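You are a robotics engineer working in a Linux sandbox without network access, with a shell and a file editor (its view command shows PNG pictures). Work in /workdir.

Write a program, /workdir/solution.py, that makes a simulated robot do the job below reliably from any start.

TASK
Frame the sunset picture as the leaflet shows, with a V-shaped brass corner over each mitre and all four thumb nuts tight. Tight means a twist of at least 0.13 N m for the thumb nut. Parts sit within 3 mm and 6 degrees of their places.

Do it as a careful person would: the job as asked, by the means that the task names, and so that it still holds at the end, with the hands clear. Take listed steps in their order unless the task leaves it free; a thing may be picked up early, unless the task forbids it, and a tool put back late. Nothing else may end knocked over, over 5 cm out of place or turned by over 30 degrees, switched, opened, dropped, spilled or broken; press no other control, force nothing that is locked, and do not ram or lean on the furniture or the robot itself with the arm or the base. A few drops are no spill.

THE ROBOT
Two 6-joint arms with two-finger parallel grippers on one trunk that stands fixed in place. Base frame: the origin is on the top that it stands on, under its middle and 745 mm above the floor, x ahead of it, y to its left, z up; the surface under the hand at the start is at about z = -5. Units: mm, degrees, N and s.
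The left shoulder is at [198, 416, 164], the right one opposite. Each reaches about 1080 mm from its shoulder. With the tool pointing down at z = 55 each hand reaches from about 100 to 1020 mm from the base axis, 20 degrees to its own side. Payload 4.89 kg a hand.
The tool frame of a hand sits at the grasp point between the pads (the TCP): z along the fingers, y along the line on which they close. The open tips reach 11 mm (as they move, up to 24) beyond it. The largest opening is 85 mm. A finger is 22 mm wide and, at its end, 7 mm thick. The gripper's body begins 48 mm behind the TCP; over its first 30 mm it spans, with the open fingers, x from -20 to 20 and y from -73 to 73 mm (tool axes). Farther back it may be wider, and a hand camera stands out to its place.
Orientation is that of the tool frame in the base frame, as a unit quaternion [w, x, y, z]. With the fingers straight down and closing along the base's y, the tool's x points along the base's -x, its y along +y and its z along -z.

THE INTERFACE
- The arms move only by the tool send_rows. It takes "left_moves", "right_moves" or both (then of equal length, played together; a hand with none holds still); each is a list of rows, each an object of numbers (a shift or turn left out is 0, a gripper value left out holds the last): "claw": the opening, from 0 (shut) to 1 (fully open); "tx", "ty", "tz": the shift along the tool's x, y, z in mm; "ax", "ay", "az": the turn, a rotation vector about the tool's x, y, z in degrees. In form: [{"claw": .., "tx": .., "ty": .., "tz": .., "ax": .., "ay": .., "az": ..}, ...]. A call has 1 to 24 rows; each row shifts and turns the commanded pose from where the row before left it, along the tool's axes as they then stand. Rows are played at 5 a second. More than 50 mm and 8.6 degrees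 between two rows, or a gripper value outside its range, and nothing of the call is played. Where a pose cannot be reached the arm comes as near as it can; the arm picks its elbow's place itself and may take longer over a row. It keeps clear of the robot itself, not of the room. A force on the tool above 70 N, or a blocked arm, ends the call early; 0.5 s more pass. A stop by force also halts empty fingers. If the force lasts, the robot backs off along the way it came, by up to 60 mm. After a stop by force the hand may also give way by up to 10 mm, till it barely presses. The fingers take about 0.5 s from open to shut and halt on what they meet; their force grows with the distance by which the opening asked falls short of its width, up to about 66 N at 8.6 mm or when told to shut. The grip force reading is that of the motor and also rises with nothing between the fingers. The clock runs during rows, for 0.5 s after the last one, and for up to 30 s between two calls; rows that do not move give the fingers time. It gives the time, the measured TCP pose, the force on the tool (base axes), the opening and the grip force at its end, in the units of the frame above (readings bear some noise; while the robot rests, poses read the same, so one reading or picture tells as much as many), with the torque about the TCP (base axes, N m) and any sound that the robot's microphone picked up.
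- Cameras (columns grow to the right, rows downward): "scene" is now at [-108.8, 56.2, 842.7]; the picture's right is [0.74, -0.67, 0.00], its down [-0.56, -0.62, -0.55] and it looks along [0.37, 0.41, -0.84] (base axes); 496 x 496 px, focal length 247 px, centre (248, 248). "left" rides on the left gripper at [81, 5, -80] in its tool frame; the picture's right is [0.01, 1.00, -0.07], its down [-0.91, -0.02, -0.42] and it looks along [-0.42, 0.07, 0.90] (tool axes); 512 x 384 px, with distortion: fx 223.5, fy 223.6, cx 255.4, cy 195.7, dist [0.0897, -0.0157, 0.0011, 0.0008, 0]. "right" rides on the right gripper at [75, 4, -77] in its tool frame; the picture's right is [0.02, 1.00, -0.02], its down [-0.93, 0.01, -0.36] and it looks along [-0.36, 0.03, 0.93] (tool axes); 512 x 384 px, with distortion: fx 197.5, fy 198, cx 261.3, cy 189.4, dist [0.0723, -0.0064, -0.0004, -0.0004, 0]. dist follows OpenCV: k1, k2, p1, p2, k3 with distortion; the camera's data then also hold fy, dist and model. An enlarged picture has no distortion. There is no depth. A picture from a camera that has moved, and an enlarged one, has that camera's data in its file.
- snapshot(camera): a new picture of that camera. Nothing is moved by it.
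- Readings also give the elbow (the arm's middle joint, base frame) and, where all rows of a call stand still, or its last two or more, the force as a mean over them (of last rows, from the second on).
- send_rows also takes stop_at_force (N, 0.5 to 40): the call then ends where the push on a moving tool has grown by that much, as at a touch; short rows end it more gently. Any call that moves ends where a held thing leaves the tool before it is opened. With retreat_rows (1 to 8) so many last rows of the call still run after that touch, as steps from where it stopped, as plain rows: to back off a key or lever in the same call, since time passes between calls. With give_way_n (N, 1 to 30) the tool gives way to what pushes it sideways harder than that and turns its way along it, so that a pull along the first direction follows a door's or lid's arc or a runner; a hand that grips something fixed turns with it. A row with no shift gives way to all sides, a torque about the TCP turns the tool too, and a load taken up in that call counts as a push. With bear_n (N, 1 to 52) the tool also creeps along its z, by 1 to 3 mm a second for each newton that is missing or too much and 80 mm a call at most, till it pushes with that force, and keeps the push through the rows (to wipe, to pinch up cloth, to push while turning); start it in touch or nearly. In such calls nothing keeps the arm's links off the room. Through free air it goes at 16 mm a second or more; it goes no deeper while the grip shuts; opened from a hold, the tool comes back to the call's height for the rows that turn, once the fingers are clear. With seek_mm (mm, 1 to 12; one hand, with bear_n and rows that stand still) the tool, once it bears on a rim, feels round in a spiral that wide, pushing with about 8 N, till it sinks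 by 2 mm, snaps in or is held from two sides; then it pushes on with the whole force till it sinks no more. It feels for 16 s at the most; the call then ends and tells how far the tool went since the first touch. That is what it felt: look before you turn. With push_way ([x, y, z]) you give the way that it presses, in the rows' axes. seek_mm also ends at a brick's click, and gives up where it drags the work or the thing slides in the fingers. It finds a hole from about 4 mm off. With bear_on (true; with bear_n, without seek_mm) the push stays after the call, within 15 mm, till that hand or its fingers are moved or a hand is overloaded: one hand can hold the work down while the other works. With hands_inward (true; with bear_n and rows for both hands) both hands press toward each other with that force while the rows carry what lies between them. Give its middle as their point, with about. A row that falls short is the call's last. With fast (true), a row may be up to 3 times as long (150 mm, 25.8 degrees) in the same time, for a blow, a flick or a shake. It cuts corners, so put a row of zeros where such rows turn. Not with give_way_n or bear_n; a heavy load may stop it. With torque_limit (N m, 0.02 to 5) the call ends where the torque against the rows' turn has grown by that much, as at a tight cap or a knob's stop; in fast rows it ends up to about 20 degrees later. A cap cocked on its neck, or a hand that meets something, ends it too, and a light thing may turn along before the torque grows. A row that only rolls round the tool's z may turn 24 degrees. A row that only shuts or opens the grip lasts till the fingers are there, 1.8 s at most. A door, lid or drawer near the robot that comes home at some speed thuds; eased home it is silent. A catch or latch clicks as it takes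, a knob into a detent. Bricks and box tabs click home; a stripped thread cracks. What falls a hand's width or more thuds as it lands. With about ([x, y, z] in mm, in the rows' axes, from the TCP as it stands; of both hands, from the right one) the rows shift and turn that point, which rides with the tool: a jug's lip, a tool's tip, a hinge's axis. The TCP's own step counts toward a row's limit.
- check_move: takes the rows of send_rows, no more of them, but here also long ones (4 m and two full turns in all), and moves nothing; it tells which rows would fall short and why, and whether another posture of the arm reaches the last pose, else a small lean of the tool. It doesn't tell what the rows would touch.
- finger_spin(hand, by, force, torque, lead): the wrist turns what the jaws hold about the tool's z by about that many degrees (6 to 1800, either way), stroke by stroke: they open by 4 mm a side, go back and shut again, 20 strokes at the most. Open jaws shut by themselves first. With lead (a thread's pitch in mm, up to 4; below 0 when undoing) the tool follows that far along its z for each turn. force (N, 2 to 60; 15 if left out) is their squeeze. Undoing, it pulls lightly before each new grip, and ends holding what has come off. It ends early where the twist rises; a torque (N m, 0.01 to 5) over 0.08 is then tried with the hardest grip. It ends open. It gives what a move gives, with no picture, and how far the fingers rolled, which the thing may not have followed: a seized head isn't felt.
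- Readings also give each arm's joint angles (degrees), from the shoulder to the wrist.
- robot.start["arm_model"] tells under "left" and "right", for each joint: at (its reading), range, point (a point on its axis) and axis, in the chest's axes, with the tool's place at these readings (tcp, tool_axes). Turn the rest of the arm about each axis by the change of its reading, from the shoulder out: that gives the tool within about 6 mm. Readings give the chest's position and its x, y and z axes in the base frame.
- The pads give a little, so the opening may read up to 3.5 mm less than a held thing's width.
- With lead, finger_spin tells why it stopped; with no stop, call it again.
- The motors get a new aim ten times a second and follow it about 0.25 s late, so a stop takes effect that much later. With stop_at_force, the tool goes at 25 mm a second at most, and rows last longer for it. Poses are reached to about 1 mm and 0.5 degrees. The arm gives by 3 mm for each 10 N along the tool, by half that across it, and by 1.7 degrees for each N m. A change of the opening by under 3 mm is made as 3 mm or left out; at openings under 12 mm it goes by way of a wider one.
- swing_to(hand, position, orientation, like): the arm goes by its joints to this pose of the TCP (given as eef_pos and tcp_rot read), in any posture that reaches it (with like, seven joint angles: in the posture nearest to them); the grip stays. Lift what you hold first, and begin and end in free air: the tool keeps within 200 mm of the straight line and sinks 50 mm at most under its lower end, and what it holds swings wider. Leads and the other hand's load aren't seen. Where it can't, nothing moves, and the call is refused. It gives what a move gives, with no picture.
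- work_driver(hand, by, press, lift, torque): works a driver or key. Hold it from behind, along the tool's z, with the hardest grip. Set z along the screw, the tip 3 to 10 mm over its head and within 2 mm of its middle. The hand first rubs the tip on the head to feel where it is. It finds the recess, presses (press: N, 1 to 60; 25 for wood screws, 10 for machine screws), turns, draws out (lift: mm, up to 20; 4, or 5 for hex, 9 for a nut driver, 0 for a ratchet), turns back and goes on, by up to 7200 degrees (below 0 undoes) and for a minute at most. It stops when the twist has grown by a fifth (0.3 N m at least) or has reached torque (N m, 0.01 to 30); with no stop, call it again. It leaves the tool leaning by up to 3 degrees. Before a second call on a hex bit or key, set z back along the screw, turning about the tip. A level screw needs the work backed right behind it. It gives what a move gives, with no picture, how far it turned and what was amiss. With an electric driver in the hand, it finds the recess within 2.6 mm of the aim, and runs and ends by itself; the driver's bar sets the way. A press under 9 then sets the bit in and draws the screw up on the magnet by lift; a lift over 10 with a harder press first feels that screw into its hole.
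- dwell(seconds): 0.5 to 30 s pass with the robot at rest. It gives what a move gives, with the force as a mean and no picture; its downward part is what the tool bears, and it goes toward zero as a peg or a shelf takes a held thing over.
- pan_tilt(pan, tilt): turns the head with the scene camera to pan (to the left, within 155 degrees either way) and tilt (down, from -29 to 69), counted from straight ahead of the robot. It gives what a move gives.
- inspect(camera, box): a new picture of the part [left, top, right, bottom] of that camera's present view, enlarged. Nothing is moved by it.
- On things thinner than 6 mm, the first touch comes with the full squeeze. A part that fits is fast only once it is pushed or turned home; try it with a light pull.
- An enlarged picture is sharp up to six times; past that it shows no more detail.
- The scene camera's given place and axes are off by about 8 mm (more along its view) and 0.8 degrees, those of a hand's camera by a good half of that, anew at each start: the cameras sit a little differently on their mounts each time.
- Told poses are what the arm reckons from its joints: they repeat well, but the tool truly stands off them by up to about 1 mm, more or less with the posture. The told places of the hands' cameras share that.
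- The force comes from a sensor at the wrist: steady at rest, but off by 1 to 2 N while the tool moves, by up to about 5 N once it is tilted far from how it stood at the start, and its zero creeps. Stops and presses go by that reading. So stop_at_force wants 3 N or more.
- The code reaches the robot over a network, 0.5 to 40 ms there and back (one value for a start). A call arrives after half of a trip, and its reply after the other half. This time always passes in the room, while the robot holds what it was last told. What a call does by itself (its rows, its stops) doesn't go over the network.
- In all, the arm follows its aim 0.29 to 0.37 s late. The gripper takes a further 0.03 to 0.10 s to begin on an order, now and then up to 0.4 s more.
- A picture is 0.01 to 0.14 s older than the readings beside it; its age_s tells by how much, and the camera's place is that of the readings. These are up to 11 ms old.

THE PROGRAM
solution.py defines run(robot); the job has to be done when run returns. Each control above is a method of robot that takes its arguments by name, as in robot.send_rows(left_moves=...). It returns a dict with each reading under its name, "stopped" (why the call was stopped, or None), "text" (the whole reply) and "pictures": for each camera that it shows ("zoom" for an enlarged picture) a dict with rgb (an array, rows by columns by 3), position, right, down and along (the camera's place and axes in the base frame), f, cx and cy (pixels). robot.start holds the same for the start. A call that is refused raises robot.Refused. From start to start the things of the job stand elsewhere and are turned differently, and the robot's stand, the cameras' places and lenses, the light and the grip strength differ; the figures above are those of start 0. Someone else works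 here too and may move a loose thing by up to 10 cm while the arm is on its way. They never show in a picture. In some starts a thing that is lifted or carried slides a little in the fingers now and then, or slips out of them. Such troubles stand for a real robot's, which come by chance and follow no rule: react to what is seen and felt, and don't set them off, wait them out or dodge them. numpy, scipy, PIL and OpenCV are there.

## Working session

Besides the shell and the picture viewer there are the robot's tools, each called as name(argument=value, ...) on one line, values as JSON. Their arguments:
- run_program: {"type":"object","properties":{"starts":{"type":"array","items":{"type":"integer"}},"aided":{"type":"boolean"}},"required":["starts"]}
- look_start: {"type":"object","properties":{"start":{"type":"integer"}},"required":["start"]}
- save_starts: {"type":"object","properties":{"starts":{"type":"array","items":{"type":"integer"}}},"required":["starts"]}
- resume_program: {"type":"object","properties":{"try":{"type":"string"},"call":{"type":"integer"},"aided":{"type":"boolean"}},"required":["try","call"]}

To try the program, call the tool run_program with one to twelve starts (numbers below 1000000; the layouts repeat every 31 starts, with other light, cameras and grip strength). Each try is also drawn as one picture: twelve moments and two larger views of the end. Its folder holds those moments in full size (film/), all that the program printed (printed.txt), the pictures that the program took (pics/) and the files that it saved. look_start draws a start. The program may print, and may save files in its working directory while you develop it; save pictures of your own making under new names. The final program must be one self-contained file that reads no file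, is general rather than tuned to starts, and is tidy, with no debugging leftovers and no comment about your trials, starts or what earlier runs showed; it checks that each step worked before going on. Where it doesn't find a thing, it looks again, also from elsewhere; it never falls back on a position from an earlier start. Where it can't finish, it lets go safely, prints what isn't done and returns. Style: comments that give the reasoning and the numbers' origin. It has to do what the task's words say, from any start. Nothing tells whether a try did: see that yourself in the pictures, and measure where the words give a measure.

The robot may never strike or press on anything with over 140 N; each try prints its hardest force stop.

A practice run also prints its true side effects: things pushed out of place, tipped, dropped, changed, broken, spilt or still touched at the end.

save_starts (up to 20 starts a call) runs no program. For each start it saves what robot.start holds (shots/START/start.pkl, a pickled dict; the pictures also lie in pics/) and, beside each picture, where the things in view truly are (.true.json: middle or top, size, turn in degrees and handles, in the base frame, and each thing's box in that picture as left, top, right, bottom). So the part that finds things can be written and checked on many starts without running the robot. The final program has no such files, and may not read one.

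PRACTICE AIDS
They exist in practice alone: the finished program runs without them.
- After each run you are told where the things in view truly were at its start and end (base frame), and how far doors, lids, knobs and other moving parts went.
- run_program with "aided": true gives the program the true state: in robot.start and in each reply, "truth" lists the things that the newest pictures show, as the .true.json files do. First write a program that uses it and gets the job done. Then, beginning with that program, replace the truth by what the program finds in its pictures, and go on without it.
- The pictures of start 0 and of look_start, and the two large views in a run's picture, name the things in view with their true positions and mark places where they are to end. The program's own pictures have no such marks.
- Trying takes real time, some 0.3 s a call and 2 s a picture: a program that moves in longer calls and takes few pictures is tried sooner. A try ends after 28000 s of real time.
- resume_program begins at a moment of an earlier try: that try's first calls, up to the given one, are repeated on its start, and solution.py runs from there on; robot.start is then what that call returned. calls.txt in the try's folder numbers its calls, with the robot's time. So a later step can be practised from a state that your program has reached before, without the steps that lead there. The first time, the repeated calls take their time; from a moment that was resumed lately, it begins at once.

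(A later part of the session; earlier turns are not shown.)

```bash
cd /workdir && cat src/a_head.py src/b_arm.py src/d_parts.py
```

```text
"""Frames the sunset picture as the leaflet shows it.

The leaflet's order: picture (face up), spacer, window mount and pane between the back panel's pins, the four rails
onto the pins, a brass corner over each mitre, a thumb nut on each stud.

Units are mm, degrees, N and N m. A pose is a 4 x 4 matrix in the base frame.
"""
import copy
import functools
import itertools

import cv2
import numpy as np
from scipy.ndimage import gaussian_filter1d, maximum_filter
from scipy.optimize import least_squares
from scipy.spatial.transform import Rotation


class Trouble(Exception):
    """A step did not work out; the text says how."""


class Blocked(Trouble):
    """An arm has stopped short."""


class NoWay(Trouble):
    """An arm cannot get to a pose; it has not moved."""


# ---------------------------------------------------------------------------------------------------------------------
# Poses

def turn(axis, degrees):
    """The pose that turns about the x, y or z axis."""
    pose = np.eye(4)
    i, j = {'x': (1, 2), 'y': (2, 0), 'z': (0, 1)}[axis]
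    c, s = np.cos(np.radians(degrees)), np.sin(np.radians(degrees))
    pose[i, i], pose[i, j], pose[j, i], pose[j, j] = c, -s, s, c
    return pose


def shift(x=0.0, y=0.0, z=0.0):
    pose = np.eye(4)
    pose[:3, 3] = x, y, z
    return pose


def motion(six):
    """The pose of a shift (first three numbers) and a rotation vector in degrees (last three)."""
    pose = shift(*six[:3])
    pose[:3, :3] = cv2.Rodrigues(np.radians(np.asarray(six[3:], float)))[0]
    return pose


def six_of(pose):
    return np.r_[pose[:3, 3], np.degrees(Rotation.from_matrix(pose[:3, :3]).as_rotvec())]


def inverse(pose):
    back = np.eye(4)
    back[:3, :3] = pose[:3, :3].T
    back[:3, 3] = -back[:3, :3] @ pose[:3, 3]
    return back


def apply(pose, points):
    return np.asarray(points, float) @ pose[:3, :3].T + pose[:3, 3]


def yaw_of(pose):
    return np.degrees(np.arctan2(pose[1, 0], pose[0, 0]))


def tilt_of(pose):
    return np.degrees(np.arccos(min(1.0, abs(pose[2, 2]))))


def lying(x, y, z, yaw):
    return shift(x, y, z) @ turn('z', yaw)


def apart(a, b):
    """Distance and angle between two poses."""
    six = six_of(inverse(a) @ b)
    return np.linalg.norm(six[:3]), np.linalg.norm(six[3:])


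def between(a, b, share):
    return a @ motion(share * six_of(inverse(a) @ b))


def unit(vector):
    return vector / np.maximum(np.linalg.norm(vector, axis=-1, keepdims=True), 1e-9)


def box_corners(low, high):
    return np.array(list(itertools.product(*zip(low, high))), float)


DOWN = turn('y', 180)  # the tool pointing down, its camera on the -x side


# ---------------------------------------------------------------------------------------------------------------------
# The arms

LANDING = np.array([0.3, 0.3, 0.3, 0.1, 0.1, 0.1])  # the scatter of the pose read about the pose commanded
NOTHING = np.zeros((0, 3))


def tip_reach(opening):
    """How far the finger tips reach beyond the TCP: they swing on 57 mm links, from 11 mm (open) to 24 mm (shut)."""
    return np.sqrt(57.15 ** 2 - (opening / 2 - 4.9) ** 2) - 32.7


class Chain:
    """An arm's kinematics from robot.start['arm_model'], and its links as rows of spheres."""

    def __init__(self, model, chest):
        used = [i for i, axis in enumerate(model['axis']) if np.any(axis)]
        self.used = used
        self.at = np.array(model['at'])[used]
        self.range = np.array(model['range'])[used]
        self.points = apply(chest, model['point'])[used]
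        self.axes = unit(np.array(model['axis'])[used] @ chest[:3, :3].T)
        u, _, vt = np.linalg.svd(np.array(model['tool_axes']).T)
        self.tool = shift(*model['tcp'])
        self.tool[:3, :3] = u @ vt
        self.tool = chest @ self.tool
        self.base = self.points[0]
        self.roll_sign = np.sign(self.axes[5] @ self.tool[:3, 2])
        # The joint housings and tubes, with radii as the scene camera shows them.
        base, shoulder, elbow, wrist1, wrist2, flange = self.points
        side = unit(shoulder - base)
        wrist3 = flange - 100 * self.tool[:3, 2]
        tubes = [(0, base - [0, 0, 100], base + [0, 0, 20], 66), (0, base, shoulder + 20 * side, 62),
                 (1, shoulder, elbow + 131 * side, 52), (2, elbow + 150 * side, elbow, 58), (2, elbow, wrist1, 42),
                 (3, wrist1 - 20 * side, wrist2, 42), (4, wrist2, wrist3, 42),
                 (5, wrist3 - 20 * self.tool[:3, 2], flange + 35 * self.tool[:3, 2], 42)]
        balls = [(link, a + share * (b - a), radius) for link, a, b, radius in tubes
                 for share in np.linspace(0, 1, 2 + int(np.linalg.norm(b - a) / radius))]
        # The knuckles (73 mm to either side) and the hand camera on its bracket.
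        hand = [((0, y, z), 22) for y in (-50, -25, 0, 25, 50) for z in (-75, -50)]
        hand += [((x, y, z), 24) for x, z in ((55, -115), (84, -100)) for y in (-10, 15)]
        balls += [(5, apply(self.tool, point), radius) for point, radius in hand]
        self.link, self.centres, self.radii = (np.array(column) for column in zip(*balls))
        self.swings = np.linalg.norm((self.centres - base)[:, :2], axis=1) > 1

    def links(self, joints):
        poses, pose = [], np.eye(4)
        for point, axis, angle in zip(self.points, self.axes, np.radians(joints - self.at)):
            step = np.eye(4)
            step[:3, :3] = cv2.Rodrigues(axis * angle)[0]
            step[:3, 3] = point - step[:3, :3] @ point
            pose = pose @ step
            poses.append(pose)
        return np.array(poses)

    def forward(self, joints):
        return self.links(joints)[-1] @ self.tool

    def spheres(self, joints):
        poses = self.links(joints)[self.link]
        return np.einsum('nij,nj->ni', poses[:, :3, :3], self.centres) + poses[:, :3, 3]

    def follow(self, pose, joints):
        """The joint angles for a pose, by damped Newton steps from nearby ones; None where it is out of reach."""
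        joints = np.array(joints, float)
        for _ in range(30):
            links = self.links(joints)
            tool = links[-1] @ self.tool
            error = np.r_[pose[:3, 3] - tool[:3, 3], 200 * cv2.Rodrigues(pose[:3, :3] @ tool[:3, :3].T)[0].ravel()]
            if np.linalg.norm(error) < 0.02:
                return joints
            axes = np.einsum('nij,nj->ni', links[:, :3, :3], self.axes)
            points = np.einsum('nij,nj->ni', links[:, :3, :3], self.points) + links[:, :3, 3]
            jacobian = np.c_[np.cross(axes, tool[:3, 3] - points), 200 * axes].T
            step = np.degrees(np.linalg.solve(jacobian.T @ jacobian + 10 * np.eye(6), jacobian.T @ error))
            joints += step * min(1, 25 / np.abs(step).max())
        return None

    def solve(self, pose):
        """The joint angles for a pose with the elbow up and the wrist over the tool, or None."""
        joints = np.array([0, 0, 100, 100, 90, 0.0])
        wrist = pose[:3, 3] - 242 * pose[:3, 2] - self.base
        here = self.forward(joints)[:3, 3] - self.base
        swing = np.degrees(np.arctan2(wrist[1], wrist[0]) - np.arctan2(here[1], here[0]))
        joints[0] = (swing * self.axes[0, 2] + 180) % 360 - 180
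        joints[5] = self.roll_sign * yaw_of(inverse(self.forward(joints)) @ pose)
        joints = self.follow(pose, joints)
        if joints is None:
            return None
        joints[5] = (joints[5] + 180) % 360 - 180
        return joints if self.slack(joints) > 0 else None

    def slack(self, joints):
        """Degrees to the nearest joint limit, less a margin. A stretched elbow and a flat wrist count as limits, and
        so do the angles at which check_move has the arm meet itself: 159 at the elbow, -58 at the shoulder."""
        limits = np.minimum(joints - self.range[:, 0], self.range[:, 1] - joints).min() - 4
        return min(limits, joints[2] - 25, 70 - abs(joints[4] - 90), 2 * (158 - joints[2]), joints[1] + 55)


class Arm:
    """One arm: its last readings, the pose last commanded (rows count from that one) and what it holds."""

    def __init__(self, cell, name):
        start = cell.robot.start
        chest = shift(*start['chest position'])
        chest[:3, :3] = np.array(start['chest axes']).T
        self.cell, self.name = cell, name
        self.chain = Chain(start['arm_model'][name], chest)
        self.aim, self.doubt = self.pose, np.diag(LANDING ** 2)
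        self.parking = self.joints
        self.load = NOTHING  # points on what the hand holds, in the tool frame
        self.source = None  # the tool's pose where it took that up
        self.lowered = False  # whether the fingers are down among things
        self.mounts = []  # the camera's told pose on the tool, once for each picture
        self.camera_error = np.zeros(6)
        self.calibrated = False
        self.note_mount(start['pictures'][name])

    def reading(self, what):
        return self.cell.readings[f'{self.name}_{what}']

    @property
    def pose(self):
        w, x, y, z = self.reading('tcp_rot')
        pose = shift(*self.reading('eef_pos'))
        pose[:3, :3] = Rotation.from_quat([x, y, z, w]).as_matrix()
        return pose

    @property
    def joints(self):
        return np.array(self.reading('joint angles'))[self.chain.used]

    @property
    def force(self):
        return np.array(self.reading('force'))

    @property
    def torque(self):
        return np.array(self.reading('wrist_torque'))

    @property
    def opening(self):
        return self.reading('opening')

    def note_mount(self, data):
        self.mounts.append(inverse(self.pose) @ told_pose(data))

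    @property
    def mount(self):
        """The told pose of the camera on the tool. The mean evens out the rounding of the tool's quaternion."""
        first = self.mounts[0]
        return first @ motion(np.median([six_of(inverse(first) @ mount) for mount in self.mounts], axis=0))

    def rows(self, poses):
        """Rows from the commanded pose through these poses, and where they end. A step too long for a row is split.

        Rows are rounded to 0.1 mm and degrees, so each one takes up what the rounding of the last has left over."""
        rows, here = [], self.aim
        for pose in poses:
            distance, angle = apart(here, pose)
            count, first = int(max(distance / 49, angle / 8.3)) + 1, here
            for i in range(1, count + 1):
                step = np.round(six_of(inverse(here) @ between(first, pose, i / count)), 1)
                rows.append(dict(zip(('tx', 'ty', 'tz', 'ax', 'ay', 'az'), step.tolist())))
                here = here @ motion(step)
        return rows, here

    def send(self, rows, **options):
        """Plays rows. True if the force or torque limit that was asked for ended them; any other stop is trouble."""
        reply = self.cell.call('send_rows', **{f'{self.name}_moves': rows}, **options)
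        stopped = reply['stopped'] or ('a pose is out of reach' if 'out of reach' in reply['text'] else '')
        if stopped:
            self.reset_aim()
        if stopped and 'asked' not in stopped:
            raise (Trouble if 'left the tool' in stopped else Blocked)(f'the {self.name} arm: {stopped}')
        return bool(stopped)

    def play(self, poses, opening=None, **options):
        """Moves through the poses, one row each. True if a touch ended the move."""
        rows, end = self.rows(poses)
        path = sum(abs(row[key]) for row in rows for key in ('tx', 'ty', 'tz'))
        if opening is not None:
            rows[0]['claw'] = float(np.clip(opening / 85, 0, 1))
        if any(self.send(rows[i:i + 24], **options) for i in range(0, len(rows), 24)):
            return True
        back = inverse(end) @ self.aim
        self.aim = end
        # The commanded pose is never told, and 0.1 degrees of error in it grow to 1 mm over a long move. So a Kalman
        # filter corrects it from each landing in free air.
        carry = np.kron(np.eye(2), back[:3, :3])
        carry[:3, 3:] = np.radians(np.cross(back[:3, 3], back[:3, :3].T).T)
        self.doubt = carry @ self.doubt @ carry.T + np.diag(LANDING ** 2) / 25
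        error = six_of(inverse(self.aim) @ self.pose)
        if path > 50 and not options and np.max(np.abs(error) / LANDING) > 8:  # a stop under load has thrown it off
            self.reset_aim()
        elif path > 2 and not options:
            gain = self.doubt @ np.linalg.inv(self.doubt + np.diag(LANDING ** 2))
            self.aim, self.doubt = self.aim @ motion(gain @ error), self.doubt - gain @ self.doubt
        return False

    def reset_aim(self):
        """After a stop the robot counts from where the tool stands."""
        self.aim, self.doubt = self.pose, np.diag(LANDING ** 2)

    def line(self, goal, step=30.0, **options):
        """Moves straight to the goal in rows of this many mm."""
        distance, angle = apart(self.aim, goal)
        count = int(max(distance / step, angle / min(8, step))) + 1
        return self.play([between(self.aim, goal, (i + 1) / count) for i in range(count)], **options)

    def rise(self, height):
        """Straight up, gently at first."""
        self.play([shift(z=height * share) @ self.aim for share in (0.06, 0.18, 0.36, 0.64, 1)])
        self.lowered = False

    def lower(self, goal, force=4.0, step=3.0):
        """Moves straight to the goal unless something is touched; the tool then barely presses on that."""
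        self.lowered = True
        return self.line(goal, step, stop_at_force=force)

    def grip(self, opening):
        self.play([self.aim], opening=opening)

    def settle(self, goal):
        """Goes to a pose in free air. The joints stick within 0.5 mm, so a poor landing is made anew from aside."""
        self.line(goal)
        for attempt in range(3):
            if np.hypot(*(inverse(goal) @ self.pose)[:2, 3]) < 0.45 + 0.1 * attempt:
                break
            self.play([goal @ shift(2, 2 - 4 * (attempt % 2), -2), goal, goal])

    def roll(self, angle, advance=0.0, **options):
        """Advances along the tool, then turns the last joint to this angle in the 24 degree rows allowed for that."""
        degrees = angle - self.chain.roll_sign * self.joints[5]
        count = int(abs(degrees) / 23.9) + 1
        step = round(degrees / count, 1)
        self.aim = self.aim @ lying(0, 0, advance, step * count)
        return self.send([{'tz': advance}] + [{'az': step}] * count, **options)

    def wiggle(self, radius, force):
        """Bears down with this force while it circles twice, as one eases a part onto pins."""
        centre = self.aim
        ring = [shift(*apply(turn('z', angle), [radius, 0, 0])) @ centre for angle in range(0, 720, 60)]
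        way = {'push_way': np.round(-centre[2, :3], 3).tolist()} if tilt_of(centre) > 5 else {}
        self.play([centre, *ring, centre, centre], bear_n=force, **way)
        # The push stays on after the call, and the arm gives 0.3 mm for each newton of it.
        self.aim = shift(z=self.pose[2, 3] - 0.3 * force - centre[2, 3]) @ centre
        self.doubt[2, 2] += 1

# ---------------------------------------------------------------------------------------------------------------------
# The parts. Sizes were measured from calibrated close-ups, for a 200 x 150 picture; a kit is these times one scale.

PANEL = (119.0, 94.0, 13.0)  # half length, half width, thickness
SHEET = (100.0, 75.0)  # half length and half width of picture, spacer, mount and pane; the pins leave 0.5 mm round them
THICKNESS = {'picture': 3.0, 'spacer': 5.0, 'mount': 3.0, 'pane': 3.0}
LEVEL = {'picture': 0.0, 'spacer': 3.0, 'mount': 8.0, 'pane': 11.0}  # of each sheet's underside over the panel
RACK = (50.0, 39.5, 26.0)  # half length, half width and height of the rack in which picture and pane stand
SLOT_GAP, SLOT_FLOOR = 45.0, 6.0  # between its two slots, and the height of their bottom
BAR = {'spacer': 12.0, 'mount': 23.0}  # from the outer edge to the window
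STUD = (103.0, 78.0, 35.5)  # place and height of a threaded stud; a pin stands 32 mm from it along either side
PIN_GAP, PIN_HEIGHT = 32.0, 27.0  # the pins taper from 5 to 2 mm at the top, so they catch what is within 1.7 mm
RAIL_HALF = {'long rail': 118.5, 'short rail': 93.5}
RAIL_OUT, RAIL_IN, RAIL_HEIGHT, RAIL_LIP = 16.0, 10.0, 22.0, 8.0  # the holes' line to the outer and the inner edge
LEG_HALF, LEG_END, BRASS = 8.75, 43.75, 4.0  # a corner's leg: half its width, knee hole to its end, thickness
NUT_RADIUS, NUT_HEIGHT, DOME = 9.4, 13.5, (8.6, 11.0)  # the dome: its rim's radius and height
ORDER = ('picture', 'spacer', 'mount', 'pane', 'long rail', 'short rail', 'corner', 'nut')
LEAFLET_SLOPE = 54.0  # degrees from the level; it is 400 to 440 mm wide and up to 280 high


def shape_of(kind):
    """A part's outline and the boxes (low and high corner) that hold it, in its own frame.

    That frame lies in the underside: in the middle for the sheets and a nut, between the holes of a rail (y outward),
    in the knee hole of a corner (legs along -x and -y). The panel's lies in its top."""
    if kind == 'panel':
        a, b, thickness = PANEL
        studs = [((x - 3, y - 3, 0), (x + 3, y + 3, STUD[2])) for x, y in rectangle(*STUD[:2])]
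        pins = [((x - 3, y - 3, 0), (x + 3, y + 3, PIN_HEIGHT))
                for x, y in rectangle(STUD[0] - PIN_GAP, STUD[1]) + rectangle(STUD[0], STUD[1] - PIN_GAP)]
        return polygon(rectangle(a, b), 0, thickness), [((-a, -b, -thickness), (a, b, 0)), *studs, *pins]
    if kind == 'rack':
        a, b, top = RACK
        return polygon(rectangle(a, b), top, top), [((-a, -b, 0), (a, b, top))]
    if kind in THICKNESS:
        (a, b), top = SHEET, THICKNESS[kind]
        outline = polygon(rectangle(a, b), top, top)
        if kind not in BAR:
            return outline, [((-a, -b, 0), (a, b, top))]
        c, d = a - BAR[kind], b - BAR[kind]
        return (outline + polygon(rectangle(c, d)[::-1], top, top),
                [((-a, -b, 0), (a, -d, top)), ((-a, d, 0), (a, b, top)),
                 ((-a, -b, 0), (-c, b, top)), ((c, -b, 0), (a, b, top))])
    if kind in RAIL_HALF:
        half, inner = RAIL_HALF[kind], RAIL_HALF[kind] - RAIL_OUT - RAIL_IN
        corners = [(half, RAIL_OUT), (-half, RAIL_OUT), (-inner, -RAIL_IN), (inner, -RAIL_IN)]
        outline = polygon(corners, RAIL_HEIGHT, RAIL_LIP, 2.0)
        notch = half + 0.5 - RAIL_OUT  # where the stud passes through the mitre
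        outline = outline[np.hypot(np.abs(outline.points[:, 0]) - notch, outline.points[:, 1]) > 5]
        for side in (-1, 1):
            outline += circle(side * (notch - PIN_GAP), 0, RAIL_HEIGHT, 2.7, hole=True)
        return outline, [((-inner - 6, -RAIL_IN, 0), (inner + 6, RAIL_OUT, RAIL_HEIGHT)),
                         ((-half, 3, 0), (half, RAIL_OUT, RAIL_HEIGHT))]
    if kind == 'corner':
        w, e = LEG_HALF, LEG_END
        outline = polygon([(w, w), (-e, w), (-e, -w), (-w, -w), (-w, -e), (w, -e)], BRASS, BRASS, 1.5)
        for x, y in ((0, 0), (-PIN_GAP, 0), (0, -PIN_GAP)):
            outline += circle(x, y, BRASS, 3.25, hole=True)
        return outline, [((-e, -w, 0), (w, w, BRASS)), ((-w, -e, 0), (w, w, BRASS))]
    r = NUT_RADIUS
    rim = circle(0, 0, DOME[1], DOME[0], count=48, wall=DOME[1])
    rim.wall += (r - DOME[0]) * rim.outward
    return rim.solid(), [((-r, -r, 0), (r, r, NUT_HEIGHT))]


class Part:
    def __init__(self, kind, pose, scale):
        self.kind, self.pose, self.scale = kind, pose, scale
        self.seat = None  # its pose on the panel, once it is there
        self.tight = False  # of a nut
        self.nominal, self.nominal_boxes = shape_of(kind)

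    @property
    def outline(self):
        return self.nominal.scaled(self.scale)

    @property
    def boxes(self):
        return np.array(self.nominal_boxes, float) * self.scale

    @property
    def centre(self):
        return apply(self.pose, self.boxes.mean((0, 1)))

    def bodies(self):
        return [apply(self.pose, box_corners(*box)) for box in self.boxes]

    def hull(self):
        """Points all over the part, in its own frame, no more than 40 mm apart."""
        grids = [[np.linspace(a, b, 2 + int((b - a) / 40)) for a, b in zip(*box)] for box in self.boxes]
        return np.concatenate([np.array(list(itertools.product(*grid))) for grid in grids])

    def distance(self, points, axes=3):
        """How far points are from the part; with two axes, as seen from above."""
        local = apply(inverse(self.pose), points)[..., :axes]
        return np.min([box_distance(local, *box) for box in self.boxes[..., :axes]], axis=0)


def box_distance(points, low, high):
    beyond = np.maximum(low - points, points - high)
    return np.linalg.norm(np.maximum(beyond, 0), axis=-1) + np.minimum(beyond.max(-1), 0)


def seats_of(kind, scale):
    """The places for a kind of part on the panel. Each entry lists the turns in which the part fits there."""
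    if kind in THICKNESS:
        return [[lying(0, 0, LEVEL[kind] * scale, yaw) for yaw in (0, 180)]]
    if kind in RAIL_HALF:
        yaws, out = ((0, 180), STUD[1]) if kind == 'long rail' else ((90, 270), STUD[0])
        return [[turn('z', yaw) @ shift(y=out * scale)] for yaw in yaws]
    studs = zip(rectangle(STUD[0] * scale, STUD[1] * scale), (180, 270, 0, 90))
    if kind == 'corner':
        return [[lying(x, y, RAIL_HEIGHT * scale, yaw)] for (x, y), yaw in studs]
    return [[lying(x, y, (RAIL_HEIGHT + BRASS) * scale, yaw) for yaw in range(0, 360, 45)] for (x, y), _ in studs]
```

```bash
cd /workdir && cat src/e_cell.py src/z_main.py; cat dev/b.sh dev/tail.py
```

```text
# ---------------------------------------------------------------------------------------------------------------------
# The cell: what is known of the room, and moves through it. One arm works at a time while the other waits aside.

POLE = [((0, 0, z), 55) for z in (0, 40)] + [((-0.17 * z, 0, z), 40) for z in range(80, 880, 40)]  # the head's stand
PARKED = (330.0, 430.0)  # a waiting hand's distance from its base, and its height
CARRY = 68.0  # over the table; clears the finished frame, which is 53 mm high
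RACK_ZONE = ((-340, 400, 0), (-90, 620, 175))  # from the leaflet's foot: kept clear of until the upright sheets are found
WAYS = [*itertools.product((CARRY, 130, 200, 300), ((0, 2000), (340, 2000)), (True, False)),
        *itertools.product((100, 200, 300, 400), ((340, 600), (340, 480), (300, 300)), (False,))]


class Cell:
    def __init__(self, robot):
        self.robot = robot
        self.readings = dict(robot.start)
        self.left, self.right = Arm(self, 'left'), Arm(self, 'right')
        self.working = self.left
        self.table = -5.0  # as told, until it is measured
        self.scale = 1.0
        self.parts = []
        self.panel = None
        self.slot = None  # where the picture stood in the rack
        self.leaflet = None  # the pose of the middle of its foot, x toward the wall
        self.leaflet_half = 260.0  # half its width, with room for error until it is measured
        self.carry = 230.0  # the least height of a way; it clears the upright sheets until these are found
        self.surveys = 0
        self.attempt = 0  # at the present step; a new attempt looks from another side
        self.mistaken = []  # (kind, place) of what proved not to be there

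    def call(self, name, **arguments):
        try:
            reply = getattr(self.robot, name)(**arguments)
        except self.robot.Refused as refusal:
            raise Trouble(f'{name} was refused: {refusal}') from refusal
        self.readings.update(reply)
        return reply

    @property
    def arms(self):
        """Those that can work, the one that is at work first."""
        return [arm for arm in (self.working, self.other(self.working)) if arm.calibrated]

    def other(self, arm):
        return self.right if arm is self.left else self.left

    def loose(self, *kinds):
        return [part for part in self.parts if part.seat is None and part.kind in kinds]

    def seated(self, *kinds):
        return [part for part in self.parts if part.seat is not None and part.kind in kinds]

    def free_seats(self, kind):
        taken = [part.seat[:2, 3] for part in self.seated(kind)]
        return [turns for turns in seats_of(kind, self.scale)
                if not any(np.linalg.norm(turns[0][:2, 3] - place) < 20 for place in taken)]

    def set_panel(self, pose):
        self.panel.pose = pose
        for part in self.seated(*ORDER):
            part.pose = pose @ part.seat

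    def forget(self, part, reason):
        self.parts.remove(part)
        self.mistaken.append((part.kind, part.pose[:2, 3]))
        return Trouble(f'the {part.kind} {reason}')

    # Clearance

    def leaflet_distance(self, points):
        x, y, z = np.moveaxis(apply(inverse(self.leaflet), points), -1, 0)
        slope = np.radians(LEAFLET_SLOPE)
        wedge = np.maximum.reduce([np.cos(slope) * z - np.sin(slope) * x, np.abs(y) - self.leaflet_half, z - 285])
        return np.minimum(wedge, 185 - x)  # the wall is just behind its top

    def room_distance(self, points):
        """How far points are from the leaflet, the wall behind it, the head's stand and the sheets in the rack."""
        centres, radii = (np.array(column) for column in zip(*POLE))
        distance = np.min(np.linalg.norm(points[:, None] - centres, axis=2) - radii, axis=1)
        if self.leaflet is not None:
            distance = np.minimum(distance, self.leaflet_distance(points))
            if self.slot is None:
                distance = np.minimum(distance, box_distance(apply(inverse(self.leaflet), points), *RACK_ZONE))
        for part in self.loose('picture', 'pane'):  # thickened, so that no way passes through between two of its steps
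            distance = np.minimum(distance, part.distance(points) - 15)
        return distance

    def room_clearance(self, arm, joints):
        """The rack may stand close to the base, which turns on the spot and so needs no margin."""
        return np.min((self.room_distance(arm.chain.spheres(joints)) - arm.chain.radii)[arm.chain.swings])

    def clearance(self, arm, joints, load=NOTHING, parked=False):
        """The least room that the arm, and what it holds, has to the room and to the other arm (once it is parked)."""
        centres, radii, link = arm.chain.spheres(joints), arm.chain.radii, arm.chain.link
        other = self.other(arm)
        theirs = other.chain.spheres(other.parking if parked else other.joints)
        points = apply(arm.chain.forward(joints), np.r_[load, [[0, 0, 15]]])
        least = np.where(link < 5, 50, 0.7 * radii)  # check_move has the arms meet at these gaps; 50 is safe for all

        def gap(a, a_radii, b, b_radii):
            return np.min(np.linalg.norm(a[:, None] - b, axis=2) - np.reshape(a_radii, (-1, 1)) - b_radii)

        return min(self.room_clearance(arm, joints),
                   np.min((centres[:, 2] - radii)[(link > 0) & (link < 5)]) - self.table - 55,
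                   max(gap(centres, radii + 50, theirs, other.chain.radii), gap(centres, radii + least, theirs, other.chain.radii) / 4),
                   gap(centres[link == 5], radii[link == 5], centres[link < 2], radii[link < 2]),
                   gap(points, 0, centres[link < 3], radii[link < 3]), gap(points, 0, theirs, other.chain.radii),
                   np.min(self.room_distance(points)) + 10)

    def ease(self, arm, poses, load=NOTHING):
        """How comfortable a run of poses is: its least clearance in mm or slack in thirds of a degree; 30 is plenty."""
        joints, least = arm.chain.solve(poses[0]), 30.0
        for pose in poses:
            joints = None if joints is None else arm.chain.follow(pose, joints)
            if joints is None:
                return -99.0
            least = min(least, self.clearance(arm, joints, load, parked=True), 3 * arm.chain.slack(joints))
        return least

    # Ways

    def raised(self, arm, pose, height):
        """The pose, lifted if need be till the fingers and what they hold are this high over the table."""
        lowest = apply(pose, np.r_[arm.load, [[0, 0, 24]]])[:, 2].min()
        return shift(z=max(0, self.table + height - lowest)) @ pose

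    def way(self, arm, goal, height, straight, radii):
        """Joint angles along a way: up to `height`, to within `radii` of the arm's base, across in a straight line or
        by the joints, and likewise down to the goal. None where the arm cannot follow."""
        chain = arm.chain
        tops = [self.raised(arm, pose, height) for pose in (arm.aim, goal)]
        spokes = [(pose[:3, 3] - chain.base)[:2] for pose in tops]
        ends = [shift(*unit(spoke) * np.clip(np.linalg.norm(spoke), *radii) - spoke) @ top for spoke, top in zip(spokes, tops)]
        path = [chain.follow(arm.aim, arm.joints)]

        def extend(a, b):
            distance, angle = apart(a, b)
            count = int(max(distance / 40, angle / 8)) + 1
            for i in range(count if distance + angle > 0.5 else 0):
                if path[-1] is not None:
                    path.append(chain.follow(between(a, b, (i + 1) / count), path[-1]))

        extend(arm.aim, tops[0])
        extend(tops[0], ends[0])
        if straight:
            extend(*ends)
        else:
            first, last = path[-1], chain.solve(goal)
            last = chain.follow(ends[1], last)
            if first is None or last is None:
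                return None
            poses = [chain.forward(first + share * (last - first)) for share in np.linspace(0, 1, 9)]
            length, angle = np.sum([apart(a, b) for a, b in zip(poses, poses[1:])], axis=0)
            count = int(max(length / 42, angle / 7.8)) + 1
            for share in np.arange(1, count + 1) / count:  # the joints' way may sag: keep it up
                joints = first + share * (last - first)
                path.append(chain.follow(self.raised(arm, chain.forward(joints), height), joints))
        extend(ends[1], tops[1])
        extend(tops[1], goal)
        return None if any(joints is None or chain.slack(joints) < -3 for joints in path[1:]) else path

    def travel(self, arm, goal, opening=None):
        """Takes the lowest way to the goal that keeps 20 mm clear of everything, or as clear as its ends are."""
        last = arm.chain.solve(goal)
        if last is None:
            raise NoWay(f'the {arm.name} arm does not reach {goal[:3, 3].round()}')
        half = (arm.opening if opening is None else opening) / 2 + 7
        load = np.r_[arm.load, [[0, -half, 15], [0, half, 15]]]
        wanted = min(20, self.clearance(arm, arm.joints, load) - 2, self.clearance(arm, last, load) - 2)
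        ways = []
        for height, radii, straight in WAYS:
            path = self.way(arm, goal, max(height, self.carry), straight, radii)
            if path is None:
                continue
            gap = min((self.clearance(arm, a + share * (b - a), load)
                       for a, b in zip(path, path[1:]) for share in (1 / 3, 2 / 3, 1)), default=wanted)
            if gap >= min(wanted, 3):
                ways.append((gap, [arm.chain.forward(joints) for joints in path[1:-1]] + [goal]))
            if gap >= wanted:
                break
        if not ways:
            raise NoWay(f'the {arm.name} arm finds no clear way to {goal[:3, 3].round()}')
        poses = max(ways, key=lambda way: way[0])[1]
        if len(arm.load):  # start and stop gently with a part in the hand
            poses = [between(arm.aim, poses[0], 0.3), *poses[:-1], between(([arm.aim] + poses)[-2], goal, 0.7), goal]
        start = arm.aim
        try:
            arm.play(poses, opening)
        except Blocked:  # back off along the way, or every new way would start in the same touch
            reached = np.argmin([sum(apart(arm.pose, pose)) for pose in poses])
            arm.play([start, *poses][reached::-1][:3])
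            raise
        if max(apart(arm.aim, goal)) > 1:
            arm.line(goal)
        distance, angle = apart(arm.pose, goal)
        if distance > 6 or angle > 3:
            raise Trouble(f'the {arm.name} arm ended {distance:.0f} mm and {angle:.0f} degrees off its aim')

    def draw_in(self, arm):
        """Back toward its base and up, without any swing: the one move that is safe before the room is known."""
        away = unit((arm.aim[:3, 3] - arm.chain.base)[:2])
        goal = lying(*(arm.chain.base[:2] + PARKED[0] * away), PARKED[1], yaw_of(arm.aim @ DOWN)) @ DOWN
        arm.line(arm.chain.forward(np.r_[arm.joints[0], arm.chain.solve(goal)[1:]]), 45, opening=85)
        arm.parking = arm.joints

    def choose_parking(self):
        """An arm waits drawn in, and swung outward as far as the wall and the sheets in the rack let it: 120 degrees
        take even its shoulder, which sticks out sideways, out of the other arm's way."""
        for arm, side in ((self.left, 1), (self.right, -1)):
            def is_free(joints):
                centres, radii = arm.chain.spheres(joints), arm.chain.radii
                return np.min(self.leaflet_distance(centres) - radii) > 110 and self.room_clearance(arm, joints) > 20

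            sweep = [arm.chain.solve(lying(*arm.chain.base[:2], PARKED[1], side * swing) @ shift(x=PARKED[0]) @ DOWN)
                     for swing in range(-20, 125, 5)]
            for arm.parking in itertools.takewhile(is_free, itertools.dropwhile(lambda joints: not is_free(joints), sweep)):
                pass

    def park(self, arm):
        if np.abs(arm.joints - arm.parking).max() > 3:
            self.travel(arm, arm.chain.forward(arm.parking), opening=85)

    def change_to(self, arm):
        self.park(self.other(arm))
        self.working = arm

    def heading(self, arm, point):
        """The yaw at which the hand's camera is on the side of the arm's own base."""
        return np.degrees(np.arctan2(*(point - arm.chain.base)[1::-1]))

    # Pictures

    def arm_bodies(self, looking=None):
        """The arms and the head's stand as small convex bodies, to mask them in pictures."""
        ball = unit(np.array([p for p in itertools.product((-1, 0, 1), repeat=3) if any(p)], float))[::2]
        spheres, grippers = POLE[:14], []
        for arm in (self.left, self.right):
            keep = arm.chain.link < (5 if arm is looking else 6)
            spheres += zip(arm.chain.spheres(arm.joints)[keep], arm.chain.radii[keep])
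            grippers += gripper_bodies(arm.pose, arm.opening)
        return [centre + 1.15 * radius * np.r_[ball, -ball] for centre, radius in spheres] + grippers

    def overview(self, point):
        """The head camera's picture toward a point."""
        self.call('pan_tilt', pan=round(np.degrees(np.arctan2(point[1], point[0] + 150))), tilt=55)
        self.call('dwell', seconds=0.5)
        return Picture(self.call('snapshot', camera='scene')['pictures']['scene'], hidden=self.arm_bodies())

    def look(self, arm):
        arm.play([arm.aim])  # a picture is older than the readings, so the arm has to have stood a moment
        data = self.call('snapshot', camera=arm.name)['pictures'][arm.name]
        arm.note_mount(data)
        return Picture(data, arm.camera_error, gripper_bodies(arm.pose, arm.opening))

    def enlarge(self, arm, picture, points, margin):
        """An enlarged picture of where these points lie in one just taken, with a margin in mm round them."""
        points = np.reshape(points, (-1, 1, 3)) + box_corners((-margin, -margin, 0), (margin, margin, 0))
        pixels = np.clip(picture.project(points.reshape(-1, 3))[0], 0, picture.size - 1)
        low, high = pixels.min(0), pixels.max(0)
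        half = np.clip(((high - low + 16) / picture.size).max(), 1 / 6, 1) * picture.size / 2  # sharp up to 6 times
        middle = np.clip((low + high) / 2, half, picture.size - half)
        box = np.r_[middle - half, middle + half].astype(int).tolist()
        return Picture(self.call('inspect', camera=arm.name, box=box)['pictures']['zoom'], arm.camera_error, picture.hidden)

    def in_sight(self, arm, tool, point):
        """False if an arm would stand between the hand's camera and the point."""
        ray = np.linspace((tool @ arm.mount)[:3, 3], point, 20)[:, None]
        other = self.other(arm)
        return all((np.linalg.norm(ray - chain.spheres(joints), axis=2) > chain.radii)[:, chain.link < 4].all()
                   for chain, joints in ((arm.chain, arm.chain.solve(tool)), (other.chain, other.joints)))

    def view(self, arm, point, height, directions=None):
        """A list with one picture of a point, taken this high over it from the first of the directions (yaw, lean) that
        leaves the arm room; empty if none does. The point shows 10 degrees over the middle, since the fingers take up
        the picture's lower part. At a lean of 15 degrees it is straight below the camera."""
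        if directions is None:
            yaw = self.heading(arm, point) + 70 * self.attempt
            directions = directions_of(yaw + np.array([0, 180, -90, 90, -45, 45]), (12, -5, 28, -22, 45))
        for room, (yaw, lean) in itertools.product((20, 4), directions):
            tool = turn('z', yaw) @ turn('y', lean) @ DOWN
            camera = tool @ arm.mount
            sight = camera[:3, :3] @ [0, -0.174, 0.985]
            pose = shift(*(point - camera[:3, 3] + sight * height / sight[2])) @ tool
            if self.ease(arm, [pose], arm.load) > room and self.in_sight(arm, pose, point):
                try:
                    self.travel(arm, pose, opening=None if len(arm.load) else 85)
                except NoWay:
                    continue
                picture = self.look(arm)
                picture.hidden = self.arm_bodies(arm)
                return [picture]
        return []


def directions_of(yaws, leans):
    return [(yaw, lean) for lean in leans for yaw in yaws]


# ---------------------------------------------------------------------------------------------------------------------
# The job

ATTEMPTS = 6
STEPS = [('finding the kit', get_ready), ('measuring the right camera', call_in_right),
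         ('the picture', lay_sheet, 'picture'), ('finding the pane', look_at_pane),
         ('the spacer', put_card, 'spacer'), ('the window mount', put_card, 'mount'), ('the pane', lay_sheet, 'pane'),
         *[('a long rail', put_flat, 'long rail')] * 2, *[('a short rail', put_flat, 'short rail')] * 2,
         ('bringing the studs within reach', slide_frame),
         *[('a brass corner', put_flat, 'corner')] * 4, *[('a thumb nut', screw_on)] * 4]


def carry_out(cell, name, step, *arguments):
    """Tries a step until it works; after each failure the hand is emptied and lifted. True if it worked."""
    for cell.attempt in range(ATTEMPTS):
        try:
            step(cell, *arguments)
            print(f'Done: {name}.')
            return True
        except Trouble as trouble:
            print(f'Trouble with {name}: {trouble}.')
        for _ in range(2):  # the part may slip while it is being put back
            try:
                let_go(cell, cell.working)
                break
            except Trouble as trouble:
                print(f'Trouble letting go: {trouble}.')
    return False


def run(robot):
    cell = Cell(robot)
    for index, step in enumerate(STEPS):
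        if not carry_out(cell, *step):
            print('Not done: ' + ', '.join(name for name, *_ in STEPS[index:]) + '.')
            break
    carry_out(cell, 'taking the hands clear', lambda cell: cell.park(cell.working))
#!/bin/bash
# dev/b.sh [last step] [attempts] [resume dir] [resume step]
cd /workdir; { cat src/z_main.py dev/devlib.py dev/tail.py; echo "LAST = ${1:-99}"; echo "ATTEMPTS = ${2:-4}"; if [ -n "$3" ]; then echo "RESUME = ('$3', $4)"; grep "STEP $4\b" runs/$3/log.txt >&2; else echo "RESUME = None"; fi; } > dev/_m.py; ./build.sh dev/_m.py

def print(text):
    log(text)
    if not text.startswith('Done'): builtins.print(f'[{CALLS[0]}]', text[:150], flush=True)
def run(robot):
    global LOGFILE
    LOGFILE = True; index = -1
    try:
        if RESUME: cell = load(robot, f'/workdir/runs/{RESUME[0]}/state_{RESUME[1]}.pkl')
        else: cell = Cell(robot); START[0] = dict(robot.start, pictures={k: dict(v, rgb=None) for k, v in robot.start['pictures'].items()})
        for index, step in list(enumerate(STEPS))[RESUME[1] if RESUME else 0:LAST]:
            save(cell, index); log('STEP', index, step[0])
            if not carry_out(cell, *step): print(f'NOT DONE from step {index}'); break
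        else: save(cell, index + 1); log('STEP', index + 1)
        if cell.panel: cell.attempt = 0; cell.view(cell.working, cell.panel.pose[:3, 3], 230); log('final panel', P(cell.panel.pose), cell.scale)
        carry_out(cell, 'taking the hands clear', lambda cell: cell.park(cell.working))
    except Exception: builtins.print(traceback.format_exc()[-700:])
    builtins.print(f'end step {index} sim {NOW[0]:.0f} real {time.time() - T0:.0f}')
    dump()
```

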